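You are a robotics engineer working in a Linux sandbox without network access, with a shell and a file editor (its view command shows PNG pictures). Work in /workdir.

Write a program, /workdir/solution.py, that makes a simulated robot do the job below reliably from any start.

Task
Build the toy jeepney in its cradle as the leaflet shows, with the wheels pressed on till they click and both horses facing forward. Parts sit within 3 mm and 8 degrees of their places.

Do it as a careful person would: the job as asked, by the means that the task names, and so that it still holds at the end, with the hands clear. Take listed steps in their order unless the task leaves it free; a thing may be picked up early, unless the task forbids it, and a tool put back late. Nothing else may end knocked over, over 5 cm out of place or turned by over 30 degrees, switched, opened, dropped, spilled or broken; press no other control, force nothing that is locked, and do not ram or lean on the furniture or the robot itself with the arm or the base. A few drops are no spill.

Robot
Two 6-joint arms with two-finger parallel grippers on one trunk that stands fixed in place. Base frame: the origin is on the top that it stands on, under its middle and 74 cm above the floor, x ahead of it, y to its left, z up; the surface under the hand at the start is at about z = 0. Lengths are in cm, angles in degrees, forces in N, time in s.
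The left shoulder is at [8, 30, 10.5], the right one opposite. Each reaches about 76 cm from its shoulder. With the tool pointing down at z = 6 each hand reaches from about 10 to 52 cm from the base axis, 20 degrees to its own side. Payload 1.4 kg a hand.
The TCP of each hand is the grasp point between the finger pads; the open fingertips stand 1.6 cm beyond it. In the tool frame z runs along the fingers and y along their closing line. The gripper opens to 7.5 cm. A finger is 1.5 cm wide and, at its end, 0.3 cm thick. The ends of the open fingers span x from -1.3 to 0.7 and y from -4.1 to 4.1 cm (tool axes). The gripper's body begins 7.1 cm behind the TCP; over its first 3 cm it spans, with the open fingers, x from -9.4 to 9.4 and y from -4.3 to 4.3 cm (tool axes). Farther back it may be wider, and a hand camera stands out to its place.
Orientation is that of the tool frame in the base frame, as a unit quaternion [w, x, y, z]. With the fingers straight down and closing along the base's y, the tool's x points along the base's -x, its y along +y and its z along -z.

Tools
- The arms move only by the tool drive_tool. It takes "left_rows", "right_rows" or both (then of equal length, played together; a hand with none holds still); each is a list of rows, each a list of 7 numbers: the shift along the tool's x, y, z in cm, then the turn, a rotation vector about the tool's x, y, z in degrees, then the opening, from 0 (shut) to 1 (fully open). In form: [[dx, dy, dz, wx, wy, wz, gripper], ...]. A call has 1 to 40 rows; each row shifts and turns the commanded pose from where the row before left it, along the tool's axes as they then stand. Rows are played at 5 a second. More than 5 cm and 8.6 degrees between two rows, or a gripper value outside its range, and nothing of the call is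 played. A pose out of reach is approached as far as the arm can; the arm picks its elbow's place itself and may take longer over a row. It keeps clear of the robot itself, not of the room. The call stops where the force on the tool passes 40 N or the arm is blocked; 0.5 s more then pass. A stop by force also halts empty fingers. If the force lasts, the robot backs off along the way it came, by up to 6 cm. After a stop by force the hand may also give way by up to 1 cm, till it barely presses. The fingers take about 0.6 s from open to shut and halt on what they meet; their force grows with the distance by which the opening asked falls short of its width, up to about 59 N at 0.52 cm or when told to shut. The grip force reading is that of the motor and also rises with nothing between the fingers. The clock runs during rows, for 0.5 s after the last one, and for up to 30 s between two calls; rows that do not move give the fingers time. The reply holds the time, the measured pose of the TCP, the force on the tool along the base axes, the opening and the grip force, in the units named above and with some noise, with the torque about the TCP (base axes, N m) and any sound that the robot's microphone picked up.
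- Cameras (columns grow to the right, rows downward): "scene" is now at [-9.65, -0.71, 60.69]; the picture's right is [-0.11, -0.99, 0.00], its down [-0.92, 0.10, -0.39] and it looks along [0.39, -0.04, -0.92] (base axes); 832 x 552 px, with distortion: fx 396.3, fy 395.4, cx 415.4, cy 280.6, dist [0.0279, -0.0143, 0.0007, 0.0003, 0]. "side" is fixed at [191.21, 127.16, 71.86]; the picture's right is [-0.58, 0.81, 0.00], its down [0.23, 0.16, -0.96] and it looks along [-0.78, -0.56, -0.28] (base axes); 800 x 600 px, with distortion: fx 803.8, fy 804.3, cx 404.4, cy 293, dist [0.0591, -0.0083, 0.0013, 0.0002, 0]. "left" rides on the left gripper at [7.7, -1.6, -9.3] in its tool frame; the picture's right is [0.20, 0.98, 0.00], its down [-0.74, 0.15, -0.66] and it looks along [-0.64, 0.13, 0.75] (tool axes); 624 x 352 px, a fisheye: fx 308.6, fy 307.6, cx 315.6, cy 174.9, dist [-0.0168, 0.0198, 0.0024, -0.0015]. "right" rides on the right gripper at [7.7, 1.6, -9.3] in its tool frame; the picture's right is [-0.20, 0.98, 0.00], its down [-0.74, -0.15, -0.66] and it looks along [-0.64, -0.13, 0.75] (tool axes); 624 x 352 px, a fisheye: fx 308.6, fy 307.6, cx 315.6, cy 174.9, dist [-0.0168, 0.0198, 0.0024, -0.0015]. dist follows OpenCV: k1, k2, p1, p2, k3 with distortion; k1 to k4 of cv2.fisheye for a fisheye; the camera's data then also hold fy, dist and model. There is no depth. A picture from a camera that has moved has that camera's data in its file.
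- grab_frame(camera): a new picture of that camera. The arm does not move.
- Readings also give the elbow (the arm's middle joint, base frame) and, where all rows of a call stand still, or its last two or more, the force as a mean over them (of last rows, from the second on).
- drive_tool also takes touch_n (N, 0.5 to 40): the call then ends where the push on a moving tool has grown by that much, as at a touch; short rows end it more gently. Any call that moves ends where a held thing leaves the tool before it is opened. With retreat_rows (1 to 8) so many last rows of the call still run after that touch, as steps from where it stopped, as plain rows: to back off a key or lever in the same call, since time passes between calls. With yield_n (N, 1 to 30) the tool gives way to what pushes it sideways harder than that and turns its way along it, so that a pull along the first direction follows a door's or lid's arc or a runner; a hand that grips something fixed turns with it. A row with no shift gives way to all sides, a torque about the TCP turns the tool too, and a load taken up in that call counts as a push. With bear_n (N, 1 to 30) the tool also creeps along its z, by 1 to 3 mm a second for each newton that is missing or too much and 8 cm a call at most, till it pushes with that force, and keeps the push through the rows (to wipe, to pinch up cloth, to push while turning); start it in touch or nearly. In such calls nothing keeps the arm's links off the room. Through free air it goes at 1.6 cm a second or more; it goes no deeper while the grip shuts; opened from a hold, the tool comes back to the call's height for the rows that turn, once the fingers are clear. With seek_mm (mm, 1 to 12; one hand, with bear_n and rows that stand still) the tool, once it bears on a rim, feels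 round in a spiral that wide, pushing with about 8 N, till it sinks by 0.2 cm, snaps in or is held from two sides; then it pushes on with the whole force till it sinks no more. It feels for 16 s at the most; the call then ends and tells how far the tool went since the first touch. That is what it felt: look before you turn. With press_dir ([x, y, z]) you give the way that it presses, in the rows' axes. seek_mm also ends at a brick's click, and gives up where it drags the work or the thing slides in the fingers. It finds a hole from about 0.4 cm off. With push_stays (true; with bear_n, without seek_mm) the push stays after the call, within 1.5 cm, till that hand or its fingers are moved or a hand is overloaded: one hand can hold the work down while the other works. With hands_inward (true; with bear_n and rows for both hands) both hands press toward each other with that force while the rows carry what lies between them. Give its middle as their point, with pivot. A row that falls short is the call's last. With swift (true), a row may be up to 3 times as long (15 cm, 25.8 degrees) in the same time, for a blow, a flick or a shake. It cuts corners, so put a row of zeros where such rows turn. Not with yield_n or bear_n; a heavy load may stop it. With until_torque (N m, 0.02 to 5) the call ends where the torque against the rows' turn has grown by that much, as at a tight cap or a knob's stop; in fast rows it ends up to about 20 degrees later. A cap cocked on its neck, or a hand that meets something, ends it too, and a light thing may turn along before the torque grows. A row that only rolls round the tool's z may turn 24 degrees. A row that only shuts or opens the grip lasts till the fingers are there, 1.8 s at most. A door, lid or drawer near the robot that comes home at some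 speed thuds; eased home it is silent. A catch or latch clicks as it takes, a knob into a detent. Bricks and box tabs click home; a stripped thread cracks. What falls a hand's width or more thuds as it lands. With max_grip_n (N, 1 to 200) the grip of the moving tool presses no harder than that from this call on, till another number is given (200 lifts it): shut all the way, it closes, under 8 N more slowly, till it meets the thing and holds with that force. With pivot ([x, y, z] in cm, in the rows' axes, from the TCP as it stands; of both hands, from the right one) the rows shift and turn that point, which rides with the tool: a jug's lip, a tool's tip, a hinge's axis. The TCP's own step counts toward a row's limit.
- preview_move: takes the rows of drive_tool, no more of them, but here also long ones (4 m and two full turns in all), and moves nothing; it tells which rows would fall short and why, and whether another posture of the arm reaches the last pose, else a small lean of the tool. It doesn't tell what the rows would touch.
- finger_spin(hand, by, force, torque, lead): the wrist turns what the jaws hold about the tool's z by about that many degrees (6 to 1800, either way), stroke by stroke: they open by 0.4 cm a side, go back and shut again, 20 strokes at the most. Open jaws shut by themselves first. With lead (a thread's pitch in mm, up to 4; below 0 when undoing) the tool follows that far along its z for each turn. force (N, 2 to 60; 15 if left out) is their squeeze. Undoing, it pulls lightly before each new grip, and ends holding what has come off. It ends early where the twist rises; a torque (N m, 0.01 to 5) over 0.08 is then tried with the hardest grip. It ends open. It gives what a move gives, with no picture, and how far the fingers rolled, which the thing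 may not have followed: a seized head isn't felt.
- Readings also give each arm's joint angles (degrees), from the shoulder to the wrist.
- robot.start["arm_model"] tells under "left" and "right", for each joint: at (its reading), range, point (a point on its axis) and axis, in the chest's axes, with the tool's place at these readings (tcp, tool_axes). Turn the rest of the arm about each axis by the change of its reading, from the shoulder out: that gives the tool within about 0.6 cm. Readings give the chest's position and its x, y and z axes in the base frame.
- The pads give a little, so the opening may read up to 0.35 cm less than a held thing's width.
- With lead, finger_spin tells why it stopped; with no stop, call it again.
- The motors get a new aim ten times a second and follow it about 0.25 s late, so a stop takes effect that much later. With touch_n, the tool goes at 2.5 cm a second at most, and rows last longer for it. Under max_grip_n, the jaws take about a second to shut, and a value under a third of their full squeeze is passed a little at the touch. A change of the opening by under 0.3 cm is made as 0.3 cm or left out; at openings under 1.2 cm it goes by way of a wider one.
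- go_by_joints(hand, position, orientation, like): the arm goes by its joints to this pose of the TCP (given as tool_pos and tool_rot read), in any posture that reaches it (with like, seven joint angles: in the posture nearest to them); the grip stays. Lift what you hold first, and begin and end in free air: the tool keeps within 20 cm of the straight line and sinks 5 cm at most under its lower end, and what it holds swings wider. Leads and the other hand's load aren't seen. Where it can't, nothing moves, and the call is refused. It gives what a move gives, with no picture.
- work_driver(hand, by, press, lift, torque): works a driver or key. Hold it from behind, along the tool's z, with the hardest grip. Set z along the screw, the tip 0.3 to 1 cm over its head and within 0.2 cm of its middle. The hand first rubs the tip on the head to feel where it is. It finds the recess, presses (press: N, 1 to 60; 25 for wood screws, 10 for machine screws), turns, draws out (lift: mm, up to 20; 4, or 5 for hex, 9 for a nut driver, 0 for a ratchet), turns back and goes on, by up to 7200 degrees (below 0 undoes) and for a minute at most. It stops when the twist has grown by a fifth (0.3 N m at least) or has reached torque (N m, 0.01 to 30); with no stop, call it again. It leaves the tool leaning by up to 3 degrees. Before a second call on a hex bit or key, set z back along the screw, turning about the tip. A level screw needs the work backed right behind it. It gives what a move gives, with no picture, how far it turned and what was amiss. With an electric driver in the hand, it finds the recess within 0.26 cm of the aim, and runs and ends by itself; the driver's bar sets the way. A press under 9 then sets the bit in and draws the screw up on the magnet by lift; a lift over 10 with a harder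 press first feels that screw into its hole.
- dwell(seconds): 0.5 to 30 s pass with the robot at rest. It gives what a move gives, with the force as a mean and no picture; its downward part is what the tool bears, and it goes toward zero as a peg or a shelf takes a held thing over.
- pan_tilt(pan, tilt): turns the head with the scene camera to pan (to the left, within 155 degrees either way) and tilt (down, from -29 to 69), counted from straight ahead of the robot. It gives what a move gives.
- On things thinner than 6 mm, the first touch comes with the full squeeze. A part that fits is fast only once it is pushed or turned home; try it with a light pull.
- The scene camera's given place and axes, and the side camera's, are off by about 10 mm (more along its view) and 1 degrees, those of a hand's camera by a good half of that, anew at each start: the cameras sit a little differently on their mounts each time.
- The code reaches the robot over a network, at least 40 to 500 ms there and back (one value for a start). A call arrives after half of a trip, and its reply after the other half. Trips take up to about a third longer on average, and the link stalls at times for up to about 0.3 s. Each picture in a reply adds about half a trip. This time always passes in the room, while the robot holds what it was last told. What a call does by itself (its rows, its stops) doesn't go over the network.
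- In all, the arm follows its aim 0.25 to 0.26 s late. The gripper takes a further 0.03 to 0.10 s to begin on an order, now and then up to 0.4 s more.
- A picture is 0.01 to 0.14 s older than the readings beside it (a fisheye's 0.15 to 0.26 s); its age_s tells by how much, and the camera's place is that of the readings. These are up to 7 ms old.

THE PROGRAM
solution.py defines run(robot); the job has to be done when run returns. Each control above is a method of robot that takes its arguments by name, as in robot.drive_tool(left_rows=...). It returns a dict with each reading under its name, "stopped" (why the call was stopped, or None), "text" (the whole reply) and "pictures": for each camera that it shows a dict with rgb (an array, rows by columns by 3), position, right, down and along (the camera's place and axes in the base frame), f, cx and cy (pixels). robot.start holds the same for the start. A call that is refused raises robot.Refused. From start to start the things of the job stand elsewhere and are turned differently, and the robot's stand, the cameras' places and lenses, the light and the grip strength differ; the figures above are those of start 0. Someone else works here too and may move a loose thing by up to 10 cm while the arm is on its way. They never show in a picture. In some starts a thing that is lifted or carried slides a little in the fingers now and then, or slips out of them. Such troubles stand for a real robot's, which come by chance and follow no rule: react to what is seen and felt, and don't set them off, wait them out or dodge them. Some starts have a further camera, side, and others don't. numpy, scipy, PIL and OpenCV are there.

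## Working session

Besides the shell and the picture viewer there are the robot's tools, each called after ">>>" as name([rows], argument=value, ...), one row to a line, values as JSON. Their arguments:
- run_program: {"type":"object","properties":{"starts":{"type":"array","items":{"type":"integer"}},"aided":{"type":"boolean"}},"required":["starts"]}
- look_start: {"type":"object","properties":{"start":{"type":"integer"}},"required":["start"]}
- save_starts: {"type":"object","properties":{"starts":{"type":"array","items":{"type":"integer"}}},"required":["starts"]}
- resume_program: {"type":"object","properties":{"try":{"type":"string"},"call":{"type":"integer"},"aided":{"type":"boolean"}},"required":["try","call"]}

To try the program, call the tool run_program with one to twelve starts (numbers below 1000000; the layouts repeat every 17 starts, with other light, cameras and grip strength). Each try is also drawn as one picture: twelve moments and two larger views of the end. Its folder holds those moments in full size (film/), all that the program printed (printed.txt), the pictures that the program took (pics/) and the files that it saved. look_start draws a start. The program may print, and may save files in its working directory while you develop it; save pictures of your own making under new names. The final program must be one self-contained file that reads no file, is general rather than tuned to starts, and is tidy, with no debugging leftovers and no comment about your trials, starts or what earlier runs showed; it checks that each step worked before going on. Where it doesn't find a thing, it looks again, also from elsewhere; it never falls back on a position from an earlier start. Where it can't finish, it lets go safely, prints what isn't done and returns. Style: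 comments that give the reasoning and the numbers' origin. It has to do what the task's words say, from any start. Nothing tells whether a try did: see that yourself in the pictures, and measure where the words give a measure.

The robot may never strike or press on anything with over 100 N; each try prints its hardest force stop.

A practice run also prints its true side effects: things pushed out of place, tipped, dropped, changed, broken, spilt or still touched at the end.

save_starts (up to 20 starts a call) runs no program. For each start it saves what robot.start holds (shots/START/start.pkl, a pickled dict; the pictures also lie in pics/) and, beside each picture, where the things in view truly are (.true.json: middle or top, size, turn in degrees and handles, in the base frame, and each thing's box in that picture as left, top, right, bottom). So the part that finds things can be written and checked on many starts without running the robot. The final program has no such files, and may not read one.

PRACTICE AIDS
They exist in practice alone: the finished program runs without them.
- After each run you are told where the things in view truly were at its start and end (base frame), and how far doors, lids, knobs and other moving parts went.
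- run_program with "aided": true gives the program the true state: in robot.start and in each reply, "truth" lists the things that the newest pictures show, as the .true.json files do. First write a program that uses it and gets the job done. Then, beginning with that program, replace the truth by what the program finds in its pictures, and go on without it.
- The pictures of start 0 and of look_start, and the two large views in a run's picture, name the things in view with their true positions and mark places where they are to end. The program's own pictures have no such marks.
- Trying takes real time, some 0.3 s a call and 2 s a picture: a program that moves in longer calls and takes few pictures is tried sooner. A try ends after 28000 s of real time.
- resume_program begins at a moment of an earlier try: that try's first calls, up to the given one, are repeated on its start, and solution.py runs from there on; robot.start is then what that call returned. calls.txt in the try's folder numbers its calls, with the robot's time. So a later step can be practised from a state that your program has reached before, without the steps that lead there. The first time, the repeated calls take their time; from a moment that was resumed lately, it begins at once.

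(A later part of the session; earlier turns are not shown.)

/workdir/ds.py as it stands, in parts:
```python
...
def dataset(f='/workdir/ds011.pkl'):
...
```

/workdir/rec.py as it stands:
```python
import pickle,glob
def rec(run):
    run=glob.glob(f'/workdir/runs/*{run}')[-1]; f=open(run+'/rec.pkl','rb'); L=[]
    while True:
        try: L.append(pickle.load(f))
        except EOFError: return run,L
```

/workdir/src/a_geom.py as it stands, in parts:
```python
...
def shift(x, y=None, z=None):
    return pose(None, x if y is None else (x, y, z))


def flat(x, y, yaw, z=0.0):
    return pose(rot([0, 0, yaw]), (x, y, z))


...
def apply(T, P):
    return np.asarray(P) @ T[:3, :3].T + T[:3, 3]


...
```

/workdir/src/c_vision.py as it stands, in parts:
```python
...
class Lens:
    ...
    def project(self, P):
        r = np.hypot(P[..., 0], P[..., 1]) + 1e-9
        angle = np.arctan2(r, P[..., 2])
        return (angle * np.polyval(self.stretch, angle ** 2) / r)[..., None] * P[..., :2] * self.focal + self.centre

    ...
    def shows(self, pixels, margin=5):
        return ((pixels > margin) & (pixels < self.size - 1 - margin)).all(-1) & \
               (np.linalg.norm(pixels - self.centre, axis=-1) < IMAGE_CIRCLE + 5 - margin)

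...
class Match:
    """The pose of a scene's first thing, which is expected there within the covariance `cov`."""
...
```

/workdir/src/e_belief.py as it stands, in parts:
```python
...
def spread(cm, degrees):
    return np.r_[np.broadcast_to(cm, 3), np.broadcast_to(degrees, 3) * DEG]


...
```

```bash
cd /workdir; cat src/j_planner.py src/k_scout.py
```

```text
# ----------------------------------------------------------------------------------------------
# Planning the next move of a part: straight to its seat, or by way of one or two stops, where
# it gets another grip or another hand. Costs are in about the risk of a tilt of 40 degrees.
# ----------------------------------------------------------------------------------------------
Move = collections.namedtuple("Move", "cost part hand grip width skew seat")

# Beyond the reach of a square grip, the fingers may close askew (degrees about the tool's x and z):
# a free part then turns into line with the pads. A slot allows little of that.
SKEWS = sorted(((abs(x) * 1.5 + abs(z)) / 5, (x, 0, z))
               for x in (0, -8, 8, -16, 16) for z in (0, -10, 10, -20, 20, -35, 35))
SKEW_IN_SLOT, STOP_COST = 4.5, 5
# How a part may be stood on the table (rotation vector, degrees), and the cost of its tipping over.
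STANDS = collections.defaultdict(lambda: [((0, 0, 0), 0)], {
    "wheel": [((90, 0, 0), 0)], "bench": [((0, 0, 0), 0), ((0, 90, 0), 3)], "panel": [((0, 0, 0), 4)],
    "windscreen": [((0, 0, 0), 4)], "horse": [((0, 0, 0), 3)]})


class Planner:
    def __init__(self, world, part, without=(), keep_off=()):
        """`without` are things taken to be gone; stops are to be far from the places `keep_off`."""
        self.world, self.part, self.without, self.keep_off = world, part, [part, *without], keep_off
        self.grips, self.hands = Grips(part), list(world.hands.values())
        self.spaces = [Space(world, hand, OPEN, self.without, other_parked=True) for hand in self.hands]
        self.take, self.skew = map(np.array, zip(*map(self.takes, self.spaces)))

    def costs(self, space, T, spare=SPARE_TO_TAKE, way_out=LIFT):
        return pose_costs(space, T @ self.grips.pose, self.grips.width + spare, way_out)

    def takes(self, space):
        """For each grip, the cost of taking the part where it is, and the skew that this needs."""
        grips, part = self.grips, self.part
        cost, skews = np.full(len(grips.cost), np.inf), np.zeros((len(grips.cost), 3))
        if isinstance(part.holder, Hand):
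            cost[0] = 0 if part.holder is space.hand else np.inf
            return cost, skews
        for extra, skew in SKEWS[:1] if part.kind == "wheel" else SKEWS:
            if extra <= SKEW_IN_SLOT or part.holder is None:
                i = np.flatnonzero(cost > extra + grips.cost)
                new = extra + grips.cost[i] + pose_costs(space, part.pose @ grips.pose[i] @ about_pad(skew),
                                                         grips.width[i] + SPARE_TO_TAKE, LIFT)
                skews[i[new < cost[i]]], cost[i] = skew, np.minimum(cost[i], new)
        return cost, skews

    def leaves(self, seat):
        """For each hand and grip, the cost of setting the part into the seat."""
        strays = [(thing.shape, thing.pose) for thing in self.world.things
                  if thing.known and thing.holder is None and thing not in self.without and thing.kind in FACES]
        swept = np.vstack([apply(shift(out * way_out_of(seat)) @ seat_pose(seat), self.part.shape.skin) for out in (0, 0.7, 1.4)])
        if gaps(swept, np.zeros(len(swept)), strays).min() < 0.6:
            return np.full(self.take.shape, np.inf)
        return self.grips.best_in_family(np.array([self.costs(space, seat_pose(seat), SPARE_TO_LEAVE, way_out_of(seat))
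                                                   for space in self.spaces]))

    def best(self, total, seat):
        h, k = np.unravel_index(total.argmin(), total.shape)
        return Move(total[h, k], self.part, self.hands[h], self.grips.pose[k], self.grips.width[k],
                    about_pad(self.skew[h, k]), seat)

    def next_move(self, seat):
        leave = self.leaves(seat)
        direct = self.best(self.take + leave, seat)
        if direct.cost < STOP_COST + 2 or np.isinf(leave.min()):
            return direct
        return min(direct, self.to_stop(leave), key=lambda move: move.cost)

    def to_stop(self, leave=0):
        """The best move to a stop, if it costs `leave` to finish with each hand and grip. Stops on
        the table are first rated as if it were bare, and in full only once they seem best."""
        stops = self.slot_stops() + self.table_stops() if np.isfinite(self.take.min()) else []
        if not stops:
            return self.best(self.take + np.inf, None)
        stops, extra = [stop for stop, _ in stops], STOP_COST + np.array([cost for _, cost in stops])
        bare = [Space(self.world, hand, OPEN, self.world.things, other_parked=True) for hand in self.hands]

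        def rate(stop, spaces):
            return [self.costs(space, seat_pose(stop)) for space in spaces]
        exact = np.array([stop.holder is not None for stop in stops])
        work = np.array([rate(stop, self.spaces if full else bare) for stop, full in zip(stops, exact)], np.float32)
        while True:
            down, up = self.grips.best_in_family(work), work + self.grips.cost
            last = extra + (up + leave).min((1, 2))
            onward = np.minimum(last, extra + (up + (down + last[:, None, None]).min(0)).min((1, 2)))
            total = self.take + down + onward[:, None, None]
            k = total.min((1, 2)).argmin()
            if exact[k] or np.isinf(total[k].min()):
                return self.best(total[k], stops[k])
            work[k], exact[k] = rate(stops[k], self.spaces), True

    def wanted_free(self, place):
        return any(np.linalg.norm(place[:2] - spot[:2]) < 10 + self.part.shape.radius for spot in self.keep_off)

    def slot_stops(self):
        """Empty slots in the boards, either way round. A panel also stands on end in a windscreen's."""
        kind, stops = self.part.kind, []
        for board in (thing for thing in self.world.things if thing.known and thing.kind.endswith("board")):
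            others = [(thing.shape, thing.pose) for thing in self.world.things
                      if thing.known and thing not in (board, self.part)]
            for slot_kind, T, _ in board_slots(1 if board.kind == "left board" else -1):
                ways = [np.eye(4)] * (slot_kind == kind)
                if (slot_kind, kind) == ("windscreen", "panel"):
                    ways = [flat(0, 0, np.pi / 2) @ resting(kind, (0, turn, 0)) for turn in (-90, 90)]
                place = apply(board.pose @ T, [(0, 0, 0.5)])
                if gaps(place, np.zeros(1), others)[0] > 0.8 and not self.wanted_free(place[0]):
                    stops += [(Seat(board, T @ flat(0, 0, yaw) @ way, LIFT), 1) for way in ways for yaw in (0, np.pi)]
        return stops

    def table_stops(self):
        """Poses on bare table, in the best spots for each hand and for both together."""
        world, bodies, kind = self.world, self.world.bodies([self.part]), self.part.kind
        spots = np.array([(x, y, 1.0) for x in np.arange(-30, 70, 3) for y in np.arange(-50, 100, 3)])
        spots = spots[world.on_table(spots, 3) & (gaps(spots, np.zeros(len(spots)), bodies) > 2.5)]
        spots = spots[[not self.wanted_free(spot) for spot in spots]]
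        elbow_room = cKDTree(np.vstack([apply(T, shape.skin) for shape, T in bodies])).query(spots)[0]
        # A hand works best 25 to 42 cm from its foot, and in front of the head's pole.
        awkward = np.array([np.maximum(np.abs(np.linalg.norm(spots - hand.links.foot, axis=1) - 33.5) - 8.5, 0)
                            for hand in self.hands]) + np.maximum(5 - spots[:, 0], 0)
        chosen = []
        for weights, count in (((0.5, 0), 5), ((0.5, 0.5), 3)):
            merit = np.minimum(elbow_room, 12) - weights @ awkward
            for _ in range(min(count, len(spots))):
                chosen.append(merit.argmax())
                merit[np.linalg.norm(spots - spots[chosen[-1]], axis=1) < 5] -= 3
        skin, yaws = self.part.shape.skin[::3], np.arange(0, 360, 360 if kind == "wheel" else 24) * DEG
        poses = [(flat(*spots[k, :2], yaw) @ resting(kind, turn), cost)
                 for k in set(chosen) for yaw in yaws for turn, cost in STANDS[kind]]
        return [(Seat(None, T, LIFT), cost) for T, cost in poses if gaps(apply(T, skin), np.zeros(len(skin)), bodies).min() > 2]


# ----------------------------------------------------------------------------------------------
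# A part beyond the reach of any grip is drawn nearer with the fingertips on its top. With the
# hand rolled on its side and nearly level, they reach 7 cm farther than a grip does.
# ----------------------------------------------------------------------------------------------
def plan_drag(world, hand, part):
    """The tool's pose in the part's frame and the shift to make, or None."""
    shape, T, others = part.shape, part.pose, world.bodies([part])
    space, inward = Space(world, hand, 0, [part], other_parked=True), unit((hand.links.foot - T[:3, 3]) * (1, 1, 0))
    # Spots on its top that are level for 0.5 cm all round.
    ring = np.array([(0, 0, 0), (0.5, 0, 0), (-0.5, 0, 0), (0, 0.5, 0), (0, -0.5, 0)])
    spots = []
    for x, y in itertools.product(np.arange(-4, 4.1), repeat=2):
        over = apply(T, shape.centre) + rot([0, 0, yaw_of(T)]) @ (x, y, 20)
        depths = [shape.cast(apply(inv(T), over + step), -T[2:3, :3])[0][0] for step in ring]
        if max(depths) < 20 and np.ptp(depths) < 0.1:
            spots.append(over - depths[0] * UP)
    # A narrow part would tip over if it were pulled more than 30 degrees off its length.
    pulls = [rot([0, 0, turn]) @ inward * cm for turn in np.arange(-60, 61, 10) * DEG for cm in (5, 8, 11)]
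    pulls = [pull for pull in pulls if part.kind != "bench" or abs(unit(pull) @ T[:3, 0]) > np.cos(30 * DEG)]
    skin = apply(T, shape.skin[::2])
    pulls = [pull for pull in pulls if gaps(np.vstack([skin + pull * share for share in (0.3, 0.6, 1)]),
                                            np.zeros(3 * len(skin)), others).min() > 0.7]
    options, tips = [], np.array([(x, y, 1.6) for x in (-0.68, 0.54) for y in (-0.29, 0.29)])
    for spot, tilt, roll in itertools.product(sorted(spots, key=lambda spot: -spot @ inward)[:4], range(30, 70, 5), range(-90, 91, 30)):
        slew = np.arctan2(*(spot - hand.links.foot)[1::-1])
        X = hand.links.forward([slew, 0, np.pi / 2, (90 - tilt) * DEG, 0, roll * DEG])[0][0]
        lowest = tips @ X[2, :3] < (tips @ X[2, :3]).min() + 0.1
        X[:3, 3] = spot - X[:3, :3] @ tips[lowest].mean(0)
        balls = hand_balls(0, 0)
        if (shape.distance(apply(inv(T) @ shift(0.3 * UP) @ X, balls[:, :3])) < balls[:, 3]).any():
            continue
        for pull in sorted(pulls, key=lambda pull: -pull @ inward):
            q, room = hand.postures(np.array([shift(pull * share + up * UP) @ X for share, up in ((0, 2.5), (0, 0), (0.5, 0), (1, 0))]))
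            if room.min() < 2 * DEG:
                break
            if space.clearance(q).min() > 0.4:
                options.append((tilt / 20 - pull @ inward + 2 * ramp(room.min(), 8 * DEG, 0), inv(T) @ X, pull))
                break
    return min(options, key=lambda option: option[0])[1:] if options else None


# ----------------------------------------------------------------------------------------------
# Looking for things.
# ----------------------------------------------------------------------------------------------
FOLDED = np.array([-20, 88, 79, 0]) * DEG       # shoulder to swing, with the hand high and near its foot
IN_SLOT = spread((0.08, 0.08, 0.02), (1, 1, 2))
# The ways (rotation vectors, degrees) in which a part can lie on the table; upright comes first.
RESTS = collections.defaultdict(lambda: [(0, 0, 0)], {
    "wheel": [(90, 0, 0), (-90, 0, 0), (0, 0, 0)], "sign": [(0, 0, 0), (0, 90, 0)]})


class Scout:
    """The arms, all the things, and the ways of finding out where these are."""

    def __init__(self, robot):
        self.world = World(robot.start)
        self.arms = {hand: Arm(robot, self.world, hand) for hand in self.world.hands.values()}
        self.left, self.right = self.arms.values()
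        self.chassis = self.world.add("chassis")
        self.boards = {side: self.world.add(name + " board") for side, name in ((1, "left"), (-1, "right"))}
        self.leaflet = self.world.add("leaflet")
        self.loose = [self.world.add(kind) for kind in ("roof", "bonnet", "bench", "bench", "sign")]
        self.roof, self.bonnet, *self.benches, self.sign = self.loose
        # Only the left board carries a windscreen.
        self.stock = {side: [] for side in SIDES}
        for side, board in self.boards.items():
            for kind, T, _ in board_slots(side)[:5 if side > 0 else 4]:
                self.stock[side].append(self.world.add(kind))
                self.stock[side][-1].put(board, T, IN_SLOT)

    def survey(self):
        """The left camera sweeps the table from high up, and all things are sought in its pictures.
        The fingers show in them too, open and nearly shut, which tells how the camera sits."""
        world, shots = self.world, []
        for arm in (self.right, self.left):
            arm.travel(np.r_[arm.q[0], FOLDED, arm.q[5]])
        for slew in (78, 56, 34, 12, -10, -32, -54, -72):
            self.left.travel(np.array([slew, -18, 84, 80, 10, 95]) * DEG, OPEN if slew > 20 else 1.2)
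            shots.append(self.left.shoot())
        for k in (2, 3, 1, 4):
            world.track(shots[k], self.left.hand)
        scores = {thing: self.find_in(shots, thing) for thing in (self.chassis, *self.boards.values(), self.leaflet, *self.loose)}
        for arm in self.arms.values():
            arm.hand.parking = self.parking(arm)
        for thing, score in scores.items():
            if thing is not self.leaflet and score < (0.75 if thing is self.sign else 0.5):
                self.search(thing, () if thing.known else shots)

    def parking(self, arm):
        """A folded posture, to which the arm can swing freely, that points away from all the work."""
        q = np.array([np.r_[slew, FOLDED, 0] for slew in np.arange(-135, 136, 15) * DEG])
        work = np.array([thing.pose[:3, 3] for thing in self.world.things if thing.known] +
                        [other.links.foot for other in self.arms if other is not arm.hand])
        away = cKDTree(work).query(arm.hand.links.forward(q)[0][:, :3, 3] * (1, 1, 0))[0]
        clear, now = Space(self.world, arm.hand, OPEN).clearance(q), np.abs(q[:, 0] - arm.q[0]).argmin()
        tightest = np.array([clear[min(k, now):max(k, now) + 1].min() for k in range(len(q))])
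        return q[np.argmax(np.minimum(away, 35) + 10 * tightest - np.abs(q[:, 0]))]

    def use(self, hand):
        """Gives the arm of that hand, with the other one out of its way."""
        for other in self.arms.values():
            if other.hand is not hand and np.abs(other.q - other.hand.parking).max() > 0.1:
                other.travel(other.hand.parking)
        return self.arms[hand]

    def find_in(self, shots, thing, near=None):
        """Seeks a thing afresh in these pictures, anywhere or near a place. Gives the score."""
        side = next((side for side, board in self.boards.items() if board is thing), 0)

        def where(place):
            if self.chassis.known:      # the boards flank it, and the leaflet stands behind it
                x, y, _ = apply(inv(self.chassis.pose), [*place, 0])
                if side * y < 0 or (thing is self.leaflet and np.hypot(x - 30, y) > 25):
                    return False
            return near is None or np.linalg.norm(place - near[:2]) < 16
        # A board is sought together with its wheels and panel, which tell its ends apart.
        carried = [solid for part in self.world.things if part.holder is thing and part.kind in ("wheel", "panel")
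                   for solid in moved(part.shape.solids, part.local)]
        rests = [resting(thing.kind, turn) for turn in RESTS[thing.kind]]
        score = self.world.find(thing, shots, rests, Shape(thing.shape.solids + carried), where)
        if score and thing in self.loose and self.may_lean(thing):
            thing.loosen(spread((0.3, 0.3, 0.5), (8, 8, 2)))
        if score:
            self.world.track_in(shots, thing)
        for arm in self.arms.values():
            arm.to_present()
        return score

    def may_lean(self, thing):
        """A thing that seems to touch another may lie on it."""
        skin = apply(thing.pose, thing.shape.skin)
        return gaps(skin, np.zeros(len(skin)), self.world.bodies([thing])).min() < 0.5

    def vantage(self, place, without=(), eyes=()):
        """An arm and a posture with a clear view of the place, from elsewhere than these `eyes`."""
        options, bodies = [], self.world.bodies(without)
        aim = np.array([0, -np.sin(12 * DEG), np.cos(12 * DEG)])      # the fingers fill the lower half
        for hand, arm in self.arms.items():
            slew = np.arctan2(*(place - hand.links.foot)[1::-1])
            q = np.array([(slew, 0, np.pi / 2, (90 - lean) * DEG, 0, roll * DEG)
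                          for lean in (-25, -5, 15, 35, 55) for roll in (-100, -60, -25, 0, 25, 60, 100)])
            cameras = np.tile(hand.links.forward(q)[0] @ hand.camera.local, (4, 1, 1))
            distance, sight = np.repeat([20, 25, 32, 42], len(q)), cameras[:, :3, :3] @ aim
            cameras[:, :3, 3] = place - distance[:, None] * sight
            q, room = hand.postures(cameras @ inv(hand.camera.local))
            clear = Space(self.world, hand, OPEN, other_parked=True).clearance(q)
            hidden = cast([(shape, shift(-place) @ T) for shape, T in bodies], -sight)[0] < distance
            cost = distance / 8 + 5 * (1 + sight[:, 2]) + 0.4 * np.abs(q - arm.q).sum(1) + 20 * hidden
            cost += sum(6 * ramp(sight @ unit(place - eye), 0.8, 1) for eye in eyes) + 2 * (arm is self.right)
            options += [(cost[k], len(options) + k, arm, q[k]) for k in np.flatnonzero((room > 0.05) & (clear > 3.5))]
        if not options:
            raise Setback("no view of the place")
        return min(options, key=lambda option: option[0])[2:]

    def view(self, place, without=(), eyes=()):
        """A picture of the place, in which the fingers and the chassis have been tracked."""
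        arm, q = self.vantage(place, without, eyes)
        self.use(arm.hand).travel(q, None if arm.load else OPEN)
        shot = arm.shoot()
        self.world.track(shot, arm.hand)
        for landmark in (self.chassis, *self.boards.values()):
            if landmark.known:
                self.world.track(shot, landmark)
        trace("look", self, shot, (), {})
        return shot

    def shown(self, shot, places):
        """Which of the places a picture shows, from near enough to find a small part there."""
        shot.hand.stand_at(shot.q, shot.width)
        seen, scene = apply(inv(shot.hand.camera.pose), places), self.world.scene(shot.hand)
        self.arms[shot.hand].to_present()
        distance = np.linalg.norm(seen, axis=1)
        return shot.view.shows(shot.view.project(seen), 25) & (distance < 55) & (cast(scene, unit(seen))[0] > distance - 2)

    def search(self, thing, shots=()):
        """Looks closely where the thing was, then wherever no picture has shown yet, nearest first."""
        if thing.known:
            thing.lose()
        grid = np.array([(x, y, 1.5) for x in range(-25, 71, 6) for y in range(-45, 96, 6)])
        places = grid[self.world.on_table(grid, -12)]
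        start = places.mean(0) if thing.last_place is None else thing.last_place * (1, 1, 0) + (0, 0, 1.5)
        places = np.vstack([start, places[np.argsort(np.linalg.norm(places - start, axis=1))]])
        unseen, eyes = np.ones(len(places), bool), []
        for shot in shots:
            unseen &= ~self.shown(shot, places)
        for _ in range(16):
            k = unseen.argmax()
            unseen[k] = False
            try:
                shot = self.view(places[k], eyes=eyes[-1:])
            except Setback:
                continue
            eyes.append(shot.hand.camera.pose[:3, 3])
            if self.find_in([shot], thing) and self.confirm(thing, shot):
                return
            unseen = unseen & ~self.shown(shot, places)
            unseen |= not unseen.any()
        raise Setback(f"the {thing.kind} was not found")

    def confirm(self, thing, shot):
        """A find counts if it was seen well and whole, or else if a look from elsewhere bears it out."""
        middle, eye = apply(thing.pose, thing.shape.centre), shot.hand.camera.pose[:3, 3]
        corners = apply(inv(shot.hand.camera.pose) @ thing.pose, thing.shape.skin)
        whole = shot.view.shows(shot.view.project(corners), 10).all() and np.linalg.norm(middle - eye) < 30
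        if whole and self.world.match(shot, thing).score > 0.62 and not self.may_lean(thing):
            return True
        second = self.view(middle, [thing], [eye])
        if self.find_in([second], thing, middle):
            self.world.track(shot, thing)
        for arm in self.arms.values():
            arm.to_present()
        return thing.known

    def look(self, arm, *things):
        """Takes a picture and follows the things and what holds them. Tells which ones it showed.
        Other loose things close by are checked too: someone may have moved them."""
        shot, found, world = arm.shoot(), {}, self.world
        world.track(shot, arm.hand)
        for thing in (*things, self.chassis):
            chain = [thing]
            while isinstance(chain[0].holder, Thing):
                chain.insert(0, chain[0].holder)
            found.update({link: world.follow(shot, link) for link in chain if link not in found})
        eye = arm.hand.camera.pose[:3, 3]
        for thing in (*self.boards.values(), *self.loose):
            if thing.known and thing.holder is None and thing not in found and np.linalg.norm(thing.pose[:3, 3] - eye) < 28:
                if world.follow(shot, thing) is False and world.match(shot, thing).length > 100:
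                    thing.lose()
        trace("look", self, shot, things, found)
        return found
```

```bash
cd /workdir; cat src/l_builder.py
```

```text
# ----------------------------------------------------------------------------------------------
# The work.
# ----------------------------------------------------------------------------------------------
JUST_GRIPPED = spread((0.06, 0.03, 0.05), (0.7, 1.5, 0.7))
CARRIED = spread((0.05, 0.005, 0.04), (0.1, 1, 0.1))
TOUCHED = spread((0.06, 0.06, 0), (0, 0, 0.4))      # the play of the chassis in its cradle
# Offsets tried in turn when a part lands on a rim, along and across the line of sight, in units of
# the play: 0.15 cm in a slot or on a peg, 0.22 cm on an axle.
HOPS = [(0, 0), (0, 0), (-1, 0), (1, 0), (0, 1), (0, -1), (-2, 0), (2, 0)]


class Builder(Scout):

    # ---- Taking a part ----

    def sight(self, arm, part):
        """Makes sure that the part, and the board that it may be in, are where they were."""
        found = self.look(arm, part)
        for thing in (part.holder, part):
            if found.get(thing) is False and thing is not self.chassis:
                thing.lose()
                raise Setback(f"the {thing.kind} is not where it was")

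    def approach(self, arm, part, aim, opening):
        """Goes to the pose aim(), which follows the part. A part that may have been moved or is
        known only roughly is first looked at from higher up."""
        doubt = np.trace(self.world.belief.doubt(self.world.belief.between(arm.hand, part)[1])[:3, :3])
        if part.holder is None or doubt > 0.4 ** 2:
            for higher in (shift(5 * UP) @ aim(), shift(2 * UP) @ aim() @ shift(0, 0, -5)):
                q, room = arm.hand.posture(higher)
                if room > 0 and Space(self.world, arm.hand, max(opening, 4)).clearance(q)[0] > 1:
                    arm.travel(q, max(opening, 4))
                    self.sight(arm, part)
                    break
        q, room = arm.hand.posture(aim())
        if room < -1 * DEG:
            raise Setback("out of reach")
        arm.travel(q, opening)
        self.sight(arm, part)
        if arm.miss(aim()) > 2.5:
            raise Setback(f"the {part.kind} has been moved")

    def pick(self, move):
        arm, part, opening = self.use(move.hand), move.part, move.width + SPARE_TO_TAKE

        def aim(back=0):
            return part.pose @ move.grip @ move.skew @ shift(0, 0, -back)
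        self.approach(arm, part, lambda: arm.stood_off(aim()), opening)
        arm.settle(arm.stood_off(aim()), 0.6)
        arm.glide(aim(STAND_OFF / 2))
        self.sight(arm, part)
        arm.settle(aim(STAND_OFF / 2), 0.3)
        if arm.glide(aim(), 0.7) or arm.miss(aim()) > 0.8:
            arm.glide(arm.stood_off(aim()))
            raise Setback(f"something is in the way of the {part.kind}")
        arm.open_to(0)
        trace("gripped", self, arm, move)
        if abs(arm.width - move.width + 0.1) > 0.4:
            arm.let_go(opening)
            part.loosen(NUDGED[0])
            raise Setback(f"the fingers did not close on the {part.kind}")
        arm.held_width = arm.width
        askew = spread((0.15, 0, 0.15), (0, 4, 0)) * np.linalg.norm(rotvec(move.skew[:3, :3])) / (15 * DEG)
        part.gripped_by(arm.hand, move.grip, JUST_GRIPPED + askew)
        if np.linalg.norm(arm.reply[arm.name + "_ft_force"]) > 9:
            arm.relax()
        arm.glide(shift(LIFT) @ arm.hand.pose, 0.5)
        self.look(arm, part)

    def drag(self, part):
        """Draws a far part nearer, pressing on its top with about 5 N."""
        hand = min(self.arms, key=lambda hand: np.linalg.norm(part.pose[:3, 3] - hand.links.foot))
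        plan = plan_drag(self.world, hand, part)
        if plan is None:
            raise Setback(f"the {part.kind} cannot be reached")
        (touch, pull), arm = plan, self.use(hand)
        trace("drag", (part.pose @ touch)[:3, 3], pull, untwist(touch))
        self.approach(arm, part, lambda: shift(2.5 * UP) @ part.pose @ touch, 0)
        arm.glide(shift(0.8 * UP) @ part.pose @ touch)
        self.sight(arm, part)
        arm.settle(shift(0.6 * UP) @ part.pose @ touch, 0.2)
        down = arm.line_to(part.pose @ touch, 0.4)
        along = arm.line_to(shift(pull) @ part.pose @ touch, 0.6, down[-1])
        up = arm.line_to(shift(pull + 3 * UP) @ part.pose @ touch, 1.0, along[-1])
        arm.play(down + [arm.leading(T, -5 * UP) for T in down[-1:] * 3 + along] + up)
        part.local = shift(pull) @ part.local
        part.lose()

    # ---- Setting it down ----

    def turned_to_suit(self, arm, seat):
        """The seat, with the held part turned the way that suits the hand best; None if none does."""
        part = arm.load
        turns = same_looking_turns(part.kind)
        cost = pose_costs(Space(self.world, arm.hand, OPEN, [part], other_parked=True),
                          seat_pose(seat) @ turns @ inv(part.local), arm.width + SPARE_TO_LEAVE, way_out_of(seat))
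        return seat._replace(local=seat.local @ turns[cost.argmin()]) if np.isfinite(cost.min()) else None

    def place(self, arm, seat):
        """Brings the held part into the seat, looking and feeling; it is still held at the end."""
        part, watch = arm.load, [arm.load] + [seat.holder] * (seat.holder is not None)
        way = unit(way_out_of(seat))
        on_axle = abs(way @ UP) < 0.5
        depth, play = (1.05, 0.22) if on_axle else (0.8, 0.15)      # how far it goes in, and its play

        def aim(gap, hop=(0, 0)):
            """The tool's pose with the part `gap` cm short of its seat."""
            sight = unit(np.cross(way, np.cross(seat_pose(seat)[:3, 3] - arm.hand.camera.pose[:3, 3], way)))
            aside = play * (hop[0] * sight + hop[1] * np.cross(way, sight))
            return shift(gap * way + aside) @ seat_pose(seat) @ inv(part.local)

        def short():
            return (part.pose - seat_pose(seat))[:3, 3] @ way
        q, room = arm.hand.postures(np.array([shift(up * UP) @ aim(gap) for gap, up in ((depth + 1, 0.8), (1.5, 3), (1.5, 0))]))
        arm.travel(q[np.argmax(np.minimum(Space(self.world, arm.hand, arm.width).clearance(q), 0.4) - (room < 0))])
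        part.loosen(CARRIED)
        self.look(arm, *watch)
        if seat.holder is None:
            arm.glide(aim(0.5), 0.7)
            arm.settle(aim(0.5), 0.2)
            arm.glide(aim(-0.05), 0.25)
            return
        for hop in HOPS:
            arm.glide(aim(depth + 0.35, hop), 0.6)
            self.look(arm, *watch)
            arm.settle(aim(depth + 0.3, hop), 0.11)
            trace("hover", self, arm, seat)
            arm.glide(aim(depth - 0.45, hop), 0.2)
            trace("seated", self, arm, seat)
            if on_axle:
                if self.press(arm, -way, short):
                    return
            elif short() < depth - 0.25:
                arm.glide(aim(-0.05, hop), 0.25)
                trace("seated", self, arm, seat)
                if short() < 0.22 and self.look(arm, *watch)[seat.holder] is not False and short() < 0.3:
                    return
            arm.glide(shift((depth + 0.35 - short()) * way) @ arm.hand.pose, 0.5)
            part.loosen(CARRIED)
            seat.holder.loosen(TOUCHED)
        raise Setback(f"the {part.kind} does not go into its place")

    def press(self, arm, way, short):
        """Pushes a wheel along its axle, harder and harder, until it is heard to click. If the first
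        push leaves it far short, the axle has missed the bore."""
        unloaded, clicks = arm.reading, arm.clicks
        for newtons in (10, 16, 22, 28, 34):
            stopped = arm.lean(newtons, way, unloaded)
            trace("press", newtons, short(), untwist(inv(unloaded) @ arm.reading) / spread(1, 1))
            if stopped or arm.clicks > clicks or not -1.2 < short() < 0.8 - newtons / 30:
                break
        arm.relax()
        return arm.clicks > clicks

    def release(self, arm, seat):
        """Lets go, draws back, and tells whether the part is seen to sit in its seat."""
        part, clicked = arm.load, abs(way_out_of(seat) @ UP) < 0.5
        if seat.holder is None:
            part.hand_to(None, spread((0.1, 0.1, 0.15), 2))
        else:
            part.put(seat.holder, seat.local, IN_SLOT)
            seat.holder.loosen(TOUCHED)
        arm.let_go(arm.width + SPARE_TO_LEAVE + 0.1)
        if clicked:
            self.look(arm)
            return True
        seen = self.look(arm, part)[part]
        trace("left", self, part, seat)
        if seen is False:
            part.lose()
        return part.known and np.abs(untwist(inv(seat_pose(seat)) @ part.pose) / spread(0.35, 7)).max() < 1

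    # ---- The steps ----

    def carry_out(self, move):
        """Makes a move; gives the seat in which the part then sits, or None."""
        trace("move", self, move)
        arm, part = self.arms[move.hand], move.part
        if arm.load is not part:
            self.pick(move)
        turned = self.turned_to_suit(arm, move.seat)
        if turned is None:
            raise Setback(f"the {part.kind} sits in the fingers otherwise than planned")
        self.place(arm, turned)
        return move.seat if self.release(arm, turned) else None

    def in_the_way(self, part, seat):
        """The waiting part, nearest first, without which this one could be taken and set in place."""
        places = np.array([part.pose[:3, 3], seat_pose(seat)[:3, 3]])

        def distance(thing):
            return cKDTree(apply(thing.pose, thing.shape.skin)).query(places)[0].min()
        near = sorted((thing for thing in self.world.things if thing.known and thing.kind in FACES and thing is not part
                       and thing.holder in (None, *self.boards.values()) and distance(thing) < 16), key=distance)

        def possible(without):
            planner = Planner(self.world, part, without)
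            return np.isfinite(planner.take.min() + planner.leaves(seat).min())
        if near and not possible(()) and possible(near):
            return next((thing for thing in near if possible([thing])), near[0])
        return None

    def advance(self, part, seat):
        """Does the next thing that brings the part nearer to its seat. True once it sits there."""
        held = next((arm.load for arm in self.arms.values() if arm.load), None)
        if held is None:
            for thing in (*self.boards.values(), *self.loose, part):
                if not thing.known:
                    self.search(thing)
        places = [seat_pose(seat)[:3, 3], part.pose[:3, 3]]
        if held in (None, part):
            move = Planner(self.world, part).next_move(seat)
            if np.isfinite(move.cost):
                return self.carry_out(move) is seat
        other = held or self.in_the_way(part, seat)
        move = other and Planner(self.world, other, keep_off=places).to_stop()
        if move and np.isfinite(move.cost):
            self.carry_out(move)
        elif held is None and part.holder is None:
            self.drag(part)
        else:
            raise Setback(f"there is no way to bring the {part.kind} to its place")
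        return False

    def mount(self, part, seat):
        reason = "it took too many moves"
        for _ in range(10):
            try:
                if self.advance(part, seat):
                    return
            except Setback as setback:
                reason = str(setback)
                trace("SETBACK", reason)
        raise Setback(reason)

    def steps(self):
        """The leaflet's steps: each part with its seat."""
        def on(holder, x, y, z):
            return Seat(holder, shift(x, y, z), LIFT)
        chassis, stock = self.chassis, self.stock
        steps = [(stock[side][k], Seat(chassis, flat(x, side * 5.05, (1 - side) * np.pi / 2, AXLE_Z), np.array([0, side * 1.5, 0])))
                 for side in (1, -1) for k, x in enumerate(AXLES_X)]
        steps += [(bench, on(chassis, 5.7, side * 1.95, DECK)) for bench, side in zip(self.benches, SIDES)]
        steps += [(stock[1][4], on(chassis, -4.41, 0, DECK)), (self.bonnet, on(chassis, -8.7, 0, DECK))]
        steps += [(stock[side][2], on(chassis, 4.2, side * 3.54, DECK)) for side in SIDES]
        steps += [(self.roof, on(chassis, 3.3, 0, 10.41)), (self.sign, on(self.roof, -7.25, 0, 1.16))]
        return steps + [(stock[side][3], on(self.bonnet, -1.79, side * 1.6, 3.31)) for side in SIDES]
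```

```bash
cd /workdir; cat ds.py; cat t21.py | head -40; cat fake.py | head -120; ls; df -h . | tail -1
```

```text
# dataset of looks of a run: yields (run,n,view,scene[(kind,shape,T)])
from load import *
from rec import rec
def kind_of(solids):
    n=len(solids); a=solids[0][0]; ext=tuple(np.round(np.ptp(np.vstack([solids[0][0],solids[0][1]]),axis=0)))
    return {(25,8,1):'chassis',(25,13,1):'board',(7,5,3):'bonnet',(7,6,3):'bonnet',(18,9,1):'roof',(15,1,1):'panel',(1,6,4):'windscreen',(2,1,1):'horse',(4,1,4):'wheel',(10,2,1):'bench',(1,5,3):'sign'}.get(ext,'other')
def looks(name):
    run,L=rec(name)
    for f in sorted(glob.glob(run+'/o*.pkl')):
        n=int(f[-8:-4]); _,_,scene=pickle.load(open(f,'rb'))
        if L[n][0]!='grab_frame': continue
        yield n,L[n][2]['pictures'][L[n][1]['camera']],[(kind_of(s),s,T) for s,T in scene],L[n][2].get('truth',[])
def dataset(f='/workdir/ds011.pkl'):
    for s,n,pic,scene,tr in pickle.load(open(f,'rb')):
        nb=iter(('left board','right board') if sum(k=='board' for k,_,_ in scene)==2 else ('right board',)*2)
        sc=[]
        for k,so,T in scene:
            if k=='board': k=next(nb)
            sc.append((k,Shape(so) if k=='other' else SHAPES[k],T))
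        yield s,n,(lambda pic=pic: View(dict(pic,rgb=cv2.imdecode(pic['rgb'],1)))),Lens(dict(pic,rgb=np.zeros((352,624,3)))),sc,tr
from ds import *
H=collections.defaultdict(list); rng=np.random.default_rng(0)
for s,n,gv,lens,sc,tr in dataset():
    if n%3: continue
    v=None
    for j,(k,sh,T) in enumerate(sc):
        if k in('other',): continue
        P=apply(T,rng.uniform(sh.lo.min(0),sh.hi.max(0),(60,3))); px=lens.project(P); ok=lens.shows(px)&(P[:,2]>1)&(np.linalg.norm(P,axis=1)<40)
        if ok.sum()<10: continue
        v=v or gv(); _,who,col,nor=cast([x[1:] for x in sc],unit(P[ok])); hsv=cv2.cvtColor(v.colours(px[ok][None])+4,cv2.COLOR_RGB2HSV)[0]
        for c in np.unique(col[who==j]):
            i=(who==j)&(col==c)
            if i.sum()>5: H[k.split()[-1],c].append(np.r_[np.median((hsv[i,0]+60)%360-60),np.median(hsv[i,1]),np.median(hsv[i,2]),np.median(v.suits(px[ok][i],c))])
for k in sorted(H):
    a=np.array(H[k]); print(k[0],k[1],len(a),'hue',np.percentile(a[:,0],[3,50,97]).round(),'sat',np.percentile(a[:,1],[3,10,50,97]),'val',np.percentile(a[:,2],[3,50,97]).round(),'suits',np.percentile(a[:,3],[3,10,25]))
for s,n,gv,lens,sc,tr in dataset():
    if s==13 and n in(26,30,42,50):
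        x,y={26:(170,123),30:(340,120),42:(404,25),50:(55,123)}[n]; im=gv().image; x,y=int(x/.8),int(y/.8); print(n,np.median(cv2.cvtColor(im[y-3:y+4,x-6:x+7]+4,cv2.COLOR_RGB2HSV).reshape(-1,3),axis=0))
# rendering fake robot, for logic bugs only
from devrun import *
import devrun
RGB={TABLE:(182,200,184),BLACK:(30,30,32),CHROME:(170,172,176),WOOD:(200,160,105),RED:(190,40,40),YELLOW:(225,190,50),BLUE:(45,75,170),GREEN:(40,130,70),ANY:(120,120,120),FINGER:(40,40,42),PAPER:(225,215,195),LIGHT:(200,200,200)}
RGB=np.array([RGB[k] for k in range(12)],float)
BACK={v:k for k,v in NAMES.items()}
class Sim:
    class Refused(Exception): pass
    def __init__(s,k,seed=0,slip=0,move=0):
        s.start=pickle.load(open(f'/workdir/shots/{k}/start.pkl','rb')); s.W=W=true_world(k); s.rng=g=np.random.default_rng(seed+100*k); s.slip,s.move=slip,move
        s.cmd={h:quaternion_pose(s.start,h) for h in W.hands}; s.read=dict(s.cmd); s.t=0; s.events=[]; s.F={h:np.zeros(3) for h in W.hands}; s.snapped=set(); s.heard=''
        for h,H in W.hands.items():
            H.errors[:18]=g.normal(size=18)*np.sqrt(np.diag(W.belief.cov)[H.slot][:18])*.7; H.q=H.links.inverse(s.cmd[h])[0][0]; H.width=7.5
            H.camera.local=H.camera.local@twist(g.normal(size=6)*spread(.3,.4))
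        x,y=np.meshgrid(np.arange(624.),np.arange(352.)); s.px=np.stack([x,y],-1).reshape(-1,2); s.rays={h:H.lens.rays(s.px) for h,H in W.hands.items()}
        by=lambda k:[t for t in W.things if t.kind==k]; C=by('chassis')[0]; s.C=C; s.seats=[]
        for sd in SIDES:
            s.seats+=[('wheel',C,flat(x,sd*5.05,(1-sd)*np.pi/2,3),np.array([0,sd,0])) for x in AXLES_X]+[('bench',C,shift(5.7,sd*1.95,DECK),UP),('panel',C,shift(4.2,sd*3.54,DECK),UP),('horse',by('bonnet')[0],shift(-1.79,sd*1.6,3.31),UP)]
            b=by('left board' if sd>0 else 'right board')[0]; s.seats+=[(k,b,T,UP) for k,T,_ in board_slots(sd)]
        s.seats+=[('windscreen',C,shift(-4.41,0,DECK),UP),('bonnet',C,shift(-8.7,0,DECK),UP),('roof',C,shift(3.3,0,10.41),UP),('sign',by('roof')[0],shift(-7.25,0,1.16),UP)]
    def ev(s,*a): m=' '.join(map(str,a)); s.events.append(f'{s.t:.0f}:'+m); log('   SIM',m)
    def held(s,H): return next((t for t in s.W.things if t.holder is H),None)
    def near_seat(s,p,P):
        for k,h,L,way in s.seats:
            if k!=p.kind: continue
            S=h.pose@L; w=h.pose[:3,:3]@way; d=(P-S)[:3,3]; gap=d@w; lat=np.linalg.norm(d-gap*w)
            if lat<.8 and -1.5<gap<(1.05 if way[2]==0 else .8): return h,L,w,gap,lat
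    def drop(s,p,why):
        P=p.pose; m=apply(P,p.shape.centre); p.holder=None; g=s.rng
        for r in range(200):
            turn=RESTS[p.kind][g.integers(len(RESTS[p.kind]))]; T=flat(*(m[:2]+g.normal(size=2)*(1+r/10)),g.uniform(0,7))@resting(p.kind,turn); sk=apply(T,p.shape.skin)
            if gaps(sk,np.zeros(len(sk)),s.W.bodies([p])).min()>.2: break
        p.local=T; s.ev(why,p.kind,turn)
    def row(s,h,r):
        H=s.W.hands[h]; s.cmd[h]=T=s.cmd[h]@twist(np.r_[r[:3],np.array(r[3:6])*DEG]); p=s.held(H); s.F[h]=np.zeros(3)
        if np.abs(r[:6]).max()>1e-4: s.lag=twist(s.rng.normal(size=6)*spread(.03,.1))
        T=T@s.lag; (q,),(room,)=H.links.inverse(T)
        if room<-.1 and s.t>getattr(s,'lim',-9)+8: s.lim=s.t; s.ev('LIMIT',f'{room:.2f}')
        if p:
            if getattr(p,'touch',None):
                T0,w,axle,fl=p.touch; push=-(apply(T,PAD)-apply(T0,PAD))@w
                if push>0:
                    s.F[h]=w*push*(4 if axle else 25)
                    if axle and fl==.25 and push*4>14 and p not in s.snapped: s.snapped.add(p); s.heard='heard: snap'; T0=shift(-.25*w)@T0; p.touch=(T0,w,axle,0)
                    T=T0; (q,),_=H.links.inverse(T)
                else: p.touch=None
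            ns=None if getattr(p,'touch',None) else s.near_seat(p,H.pose_at(q)@p.local)
            if ns:
                hh,L,w,gap,lat=ns; axle=abs(w[2])<.5; floor=(1.0 if axle else .75) if lat>(.25 if axle else .2) and not getattr(p,'inside',0) else (.25 if axle and p not in s.snapped else 0)
                p.inside=floor<.5
                if gap<floor:
                    push=(floor-gap); T=shift(push*w)@T; s.F[h]=w*push*(4 if axle else 25); (q,),_=H.links.inverse(T); p.touch=(T,w,axle,floor)
            elif not getattr(p,'touch',None): p.inside=0
        elif H.width<.3:
            tips=np.array([(x,y,1.6) for x in(-.68,.54) for y in(-.29,.29)]); X=H.pose_at(q)
            for t in s.W.things:
                if t.kind in FACES and t.holder is None:
                    tp=apply(X,tips); tp=tp[tp[:,2].argmin()]; d=t.shape.cast(apply(inv(t.pose),tp+10*UP),-t.pose[2:3,:3])[0][0]
                    if getattr(t,'under',None) is not None and tp[2]<t.under[2]: t.local=shift((tp-t.under)*(1,1,0))@t.local; t.under[:2]=tp[:2]
                    elif d<10: t.under=tp+(10-d)*UP
                    else: t.under=None
                    if t.under is not None: T=shift((t.under[2]-tp[2])*UP)@T; (q,),_=H.links.inverse(T)
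        H.q=q; s.read[h]=T; want=r[6]*7.5
        if p:
            if want>H.width+.1:
                P=p.pose; ns=s.near_seat(p,P)
                if ns and (ns[4]<.3 or p in s.snapped):
                    hh,L=ns[:2]; E=inv(hh.pose@L)@P; p.holder=hh; p.local=L if p.kind=='wheel' and E[1,1]>0 else L@flat(0,0,np.pi*(E[0,0]<0 if p.kind!='wheel' else 1))
                elif apply(P,p.shape.a)[:,2].min()<.4:
                    k=np.abs(P[2,:3]).argmax(); n=P[:3,k]*np.sign(P[2,k]); Rm=rot(np.cross(n,UP))@P[:3,:3]; p.holder=None; p.local=pose(Rm,(*P[:2,3],-(p.shape.a@Rm[2]).min()))
                else: s.drop(p,'LET FALL')
                H.width=want
            elif s.slip and s.rng.random()<s.slip and not getattr(p,'inside',0): s.drop(p,'slip'); H.width=0
        else:
            if want<H.width-.3:
                X=H.pose
                for t in s.W.things:
                    if t.kind in FACES and t.holder not in s.W.hands.values():
                        L=inv(t.pose)@X; d=[min(t.shape.cast(apply(L,PAD+o+(0,sd*H.width/2,0)),-sd*L[None,:3,1])[0][0] for o in np.array([(0,0,0),(.4,0,.4),(-.4,0,.4),(0,0,-.8),(-1,0,-.8)])) for sd in SIDES]
                        if max(d)<H.width and H.width-sum(d)>want:
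                            want=H.width-sum(d); Lc=shift(0,(d[1]-d[0])/2,0)@inv(L)
                            if t.kind!='wheel':
                                k=np.abs(Lc[1,:3]).argmax(); n=Lc[:3,k]*np.sign(Lc[1,k]); a=np.cross(n,[0,1,0]); a=unit(a)*np.arcsin(np.linalg.norm(a)); Lc=shift(PAD)@pose(rot(a))@shift(-PAD)@Lc; want=min((f[1] for f in FACES[t.kind]),key=lambda w:abs(w-want))
                            t.holder=H; t.local=Lc; t.inside=1; t.touch=None; break
            H.width=want
        p=s.held(H); c,rad=arm_balls(H,q[None],H.width); near=[t for t in s.W.things if t is not p]
        if np.abs(r[:6]).max()>1e-3:
            if p: c=np.concatenate([c,apply(p.pose,p.shape.skin)[None]],1); rad=np.r_[rad,np.full(len(p.shape.skin),-.25)]
            for t in near:
                g=gaps(c[0],rad,[(t.shape,t.pose)]).min()
                if g<-.2 and s.t>getattr(t,'hit',-9)+8: t.hit=s.t; s.ev('HIT',t.kind,f'{g:.1f}')
        if s.move and s.rng.random()<s.move:
            c=[t for t in s.W.things if t.holder is None and t.kind in FACES and np.linalg.norm(t.pose[:3,3]-H.pose[:3,3])>20]
            if c:
                t=c[s.rng.integers(len(c))]; T=shift(*s.rng.uniform(-7,7,2),0)@t.local@flat(0,0,s.rng.normal()*.3*(t.local[2,2]>.9)); sk=apply(T,t.shape.skin)
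                if gaps(sk,np.zeros(len(sk)),s.W.bodies([t])).min()>1 and np.linalg.norm(T[:3,3]-H.links.foot)<55: t.local=T; s.ev('moved',t.kind)
    lag=np.eye(4)
    def truth(s): return [dict(name=BACK.get(t.kind,'parts board'),centre=[*(apply(t.pose,t.shape.centre) if t.kind!='chassis' else [*t.pose[:2,3],3.8])],yaw=yaw_of(t.pose)/DEG) for t in s.W.things]
    def drive_tool(s,**a):
        s.heard=''
        for h in s.cmd:
            for r in a.get(h+'_rows',[]):
                assert np.linalg.norm(r[:3])<=5 and np.linalg.norm(r[3:6])<=8.6; s.row(h,r); s.t+=.2
        s.t+=.7; o={'stopped':None,'clock':s.t,'text':s.heard}
        for h,T in s.read.items(): o.update({h+'_tool_pos':T[:3,3],h+'_tool_rot':np.roll(Rotation.from_matrix(T[:3,:3]).as_quat(),1),h+'_width':round(s.W.hands[h].width,2),h+'_ft_force':s.F[h]})
        return o
    def grab_frame(s,camera):
        H=s.W.hands[camera]; rays=s.rays[camera]; sc=s.W.scene(H); out=[]; Rm=H.camera.pose[:3,:3]
        for part in np.array_split(rays,8):
            d,who,col,n=cast(sc,part); sh=np.where(who<0,1,.68+.32*np.abs(n@Rm.T@unit(np.array([.35,.2,.9])))); out.append(RGB[col]*sh[:,None])
        im=cv2.GaussianBlur(np.vstack(out).reshape(352,624,3),(0,0),.8)+s.rng.normal(size=(352,624,3))*2; s.t+=.5
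        return {'text':'taken','truth':s.truth(),'pictures':{camera:dict(s.start['pictures'][camera],rgb=im.clip(0,255).astype(np.uint8))}}
    def report(s):
        bad=[k for k,h,L,w in s.seats if not h.kind.endswith('board') and not any(t.holder is h and t.kind==k and np.abs(t.local-L)[:3,3].max()<.1 and (k in LOOK_ALIKE_TURNED and k!='panel' and k!='windscreen' or np.abs(t.local-L).max()<.1) for t in s.W.things)]
        return 'OK' if not bad else 'MISSING '+','.join(bad)
if __name__=='__main__':
    o=dict(a.split('=') for a in sys.argv[1:] if '=' in a)
    for k in [int(a) for a in sys.argv[1:] if '=' not in a]:
        d=f'/tmp/fk/{k}'; os.system(f'rm -rf {d}; mkdir -p {d}'); os.chdir(d); S=Sim(k%17,k//17,float(o.get('slip',0)),float(o.get('move',0))); t0=time.time()
        try: main(S,eval(o.get('steps','None')))
__pycache__
cal1.pkl
cal1.py
cal2.py
cal3.pkl
cal3.py
crop.py
dev.py
devrun.py
ds.py
ds011.pkl
fake.py
far.py
gen1.py
gen2.py
ins.py
kerr.py
kin.py
lay.py
load.py
mkds.py
mont.py
o1.txt
o2.txt
ov.py
par.pkl
path1.pkl
path2.pkl
pics
pm.py
rec.py
rect.py
runs
shots
sol_main.py
solution.py
src
start0
t1.py
t10.py
t11.py
t12.py
t13.py
t14.py
t15.py
t16.py
t2.py
t20.py
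t21.py
t3.py
t4.py
t5.py
t6.py
t7.py
t8.py
t9.py
tr.py
v
vis0.py
/dev/vda        252G  4.8G   77G   6% /
```

View /workdir/start0/pics/000_scene.png

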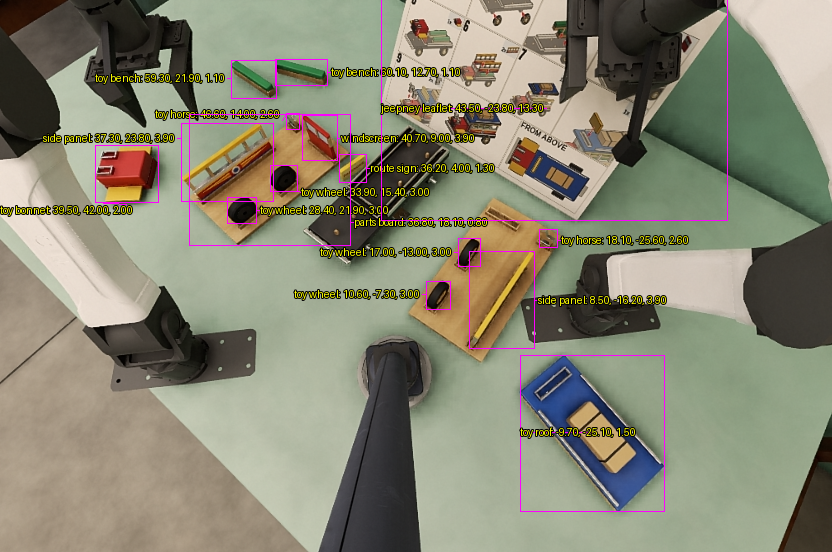

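```bash
cd /workdir; cp -r src src_011; cat > t22.py <<'E'
# scores/presence for positives and displaced negatives
from ds import *
rng=np.random.default_rng(0); out=[]
cov=np.diag(spread(.06,.5)**2)
for s,n,gv,lens,sc,tr in dataset():
    if n%2 and len(sys.argv)<3: continue
    v=None; C=sc[2][2]
    for j,(k,sh,T) in enumerate(sc):
        if k=='other': continue
        c=apply(T,sh.centre); d=np.linalg.norm(c)
        if d>30 or not lens.shows(lens.project(c),-60): continue
        v=v or gv(); rest=[x[1:] for i,x in enumerate(sc) if i!=j]; Wp=inv(C)@T
        m=Match(v,[(sh,T)]+rest,cov)
        if not m.length: continue
        pr=presence(v,[(sh,m.pose)]+rest) if 'presence' in globals() else 0
        out.append((k,s,n,d,0,m.score,m.length,pr))
        if Wp[2,3]<.3 and k!='chassis':
            a=rng.uniform(0,7); r=rng.uniform(3,10); T2=C@shift(r*np.cos(a),r*np.sin(a),0)@Wp@flat(0,0,rng.normal()*.3)
            m=Match(v,[(sh,T2)]+rest,cov*9)
            if m.length: out.append((k,s,n,np.linalg.norm(apply(T2,sh.centre)),r,m.score,m.length,presence(v,[(sh,T2)]+rest) if 'presence' in globals() else 0))
pickle.dump(out,open(sys.argv[1],'wb'))
for k in sorted({o[0].split()[-1] for o in out}):
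    for nm,sel in(('near',lambda o:o[4]==0 and o[3]<14),('far ',lambda o:o[4]==0 and o[3]>=14),('neg ',lambda o:o[4]>0)):
        a=np.array([o[5:] for o in out if o[0].endswith(k) and sel(o)],float)
        if len(a): q=[3,10,50] if nm!='neg ' else [50,90,97]; print(f'{k:10s}',nm,f'{len(a):4d} score',np.percentile(a[:,0],q),'pres',np.nanpercentile(a[:,2],q),int(np.isnan(a[:,2]).sum()))
E
export OMP_NUM_THREADS=1 OPENBLAS_NUM_THREADS=1; time python t22.py /tmp/base.pkl
```

```text
bench      near   22 score [0.43 0.45 0.63] pres [0. 0. 0.] 0
bench      far   134 score [0.29 0.34 0.62] pres [0. 0. 0.] 0
bench      neg    44 score [0.01 0.04 0.13] pres [0. 0. 0.] 0
board      near    2 score [0.58 0.59 0.62] pres [0. 0. 0.] 0
board      far   207 score [0.54 0.63 0.8 ] pres [0. 0. 0.] 0
board      neg   203 score [0.06 0.24 0.38] pres [0. 0. 0.] 0
bonnet     near    4 score [0.49 0.49 0.51] pres [0. 0. 0.] 0
bonnet     far    80 score [0.38 0.47 0.63] pres [0. 0. 0.] 0
bonnet     neg    40 score [0.03 0.08 0.21] pres [0. 0. 0.] 0
chassis    near   16 score [0.42 0.42 0.5 ] pres [0. 0. 0.] 0
chassis    far   118 score [0.17 0.37 0.55] pres [0. 0. 0.] 0
horse      near   20 score [0.41 0.44 0.61] pres [0. 0. 0.] 0
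horse      far   114 score [0.33 0.38 0.48] pres [0. 0. 0.] 0
panel      near   18 score [0.33 0.35 0.41] pres [0. 0. 0.] 0
panel      far   175 score [0.11 0.19 0.45] pres [0. 0. 0.] 0
roof       near   36 score [0.45 0.62 0.7 ] pres [0. 0. 0.] 0
roof       far    51 score [0.21 0.4  0.61] pres [0. 0. 0.] 0
roof       neg    32 score [0.02 0.06 0.11] pres [0. 0. 0.] 0
sign       near    8 score [0.34 0.37 0.55] pres [0. 0. 0.] 0
sign       far    71 score [0.4  0.59 0.83] pres [0. 0. 0.] 0
sign       neg    37 score [0.01 0.08 0.38] pres [0. 0. 0.] 0
wheel      near   24 score [0.66 0.68 0.85] pres [0. 0. 0.] 0
wheel      far   318 score [0.42 0.54 0.89] pres [0. 0. 0.] 0
windscreen near    6 score [0.63 0.67 0.84] pres [0. 0. 0.] 0
windscreen far   118 score [0.38 0.53 0.67] pres [0. 0. 0.] 0
real	5m34.163s
user	3m37.694s
sys	0m8.199s
```

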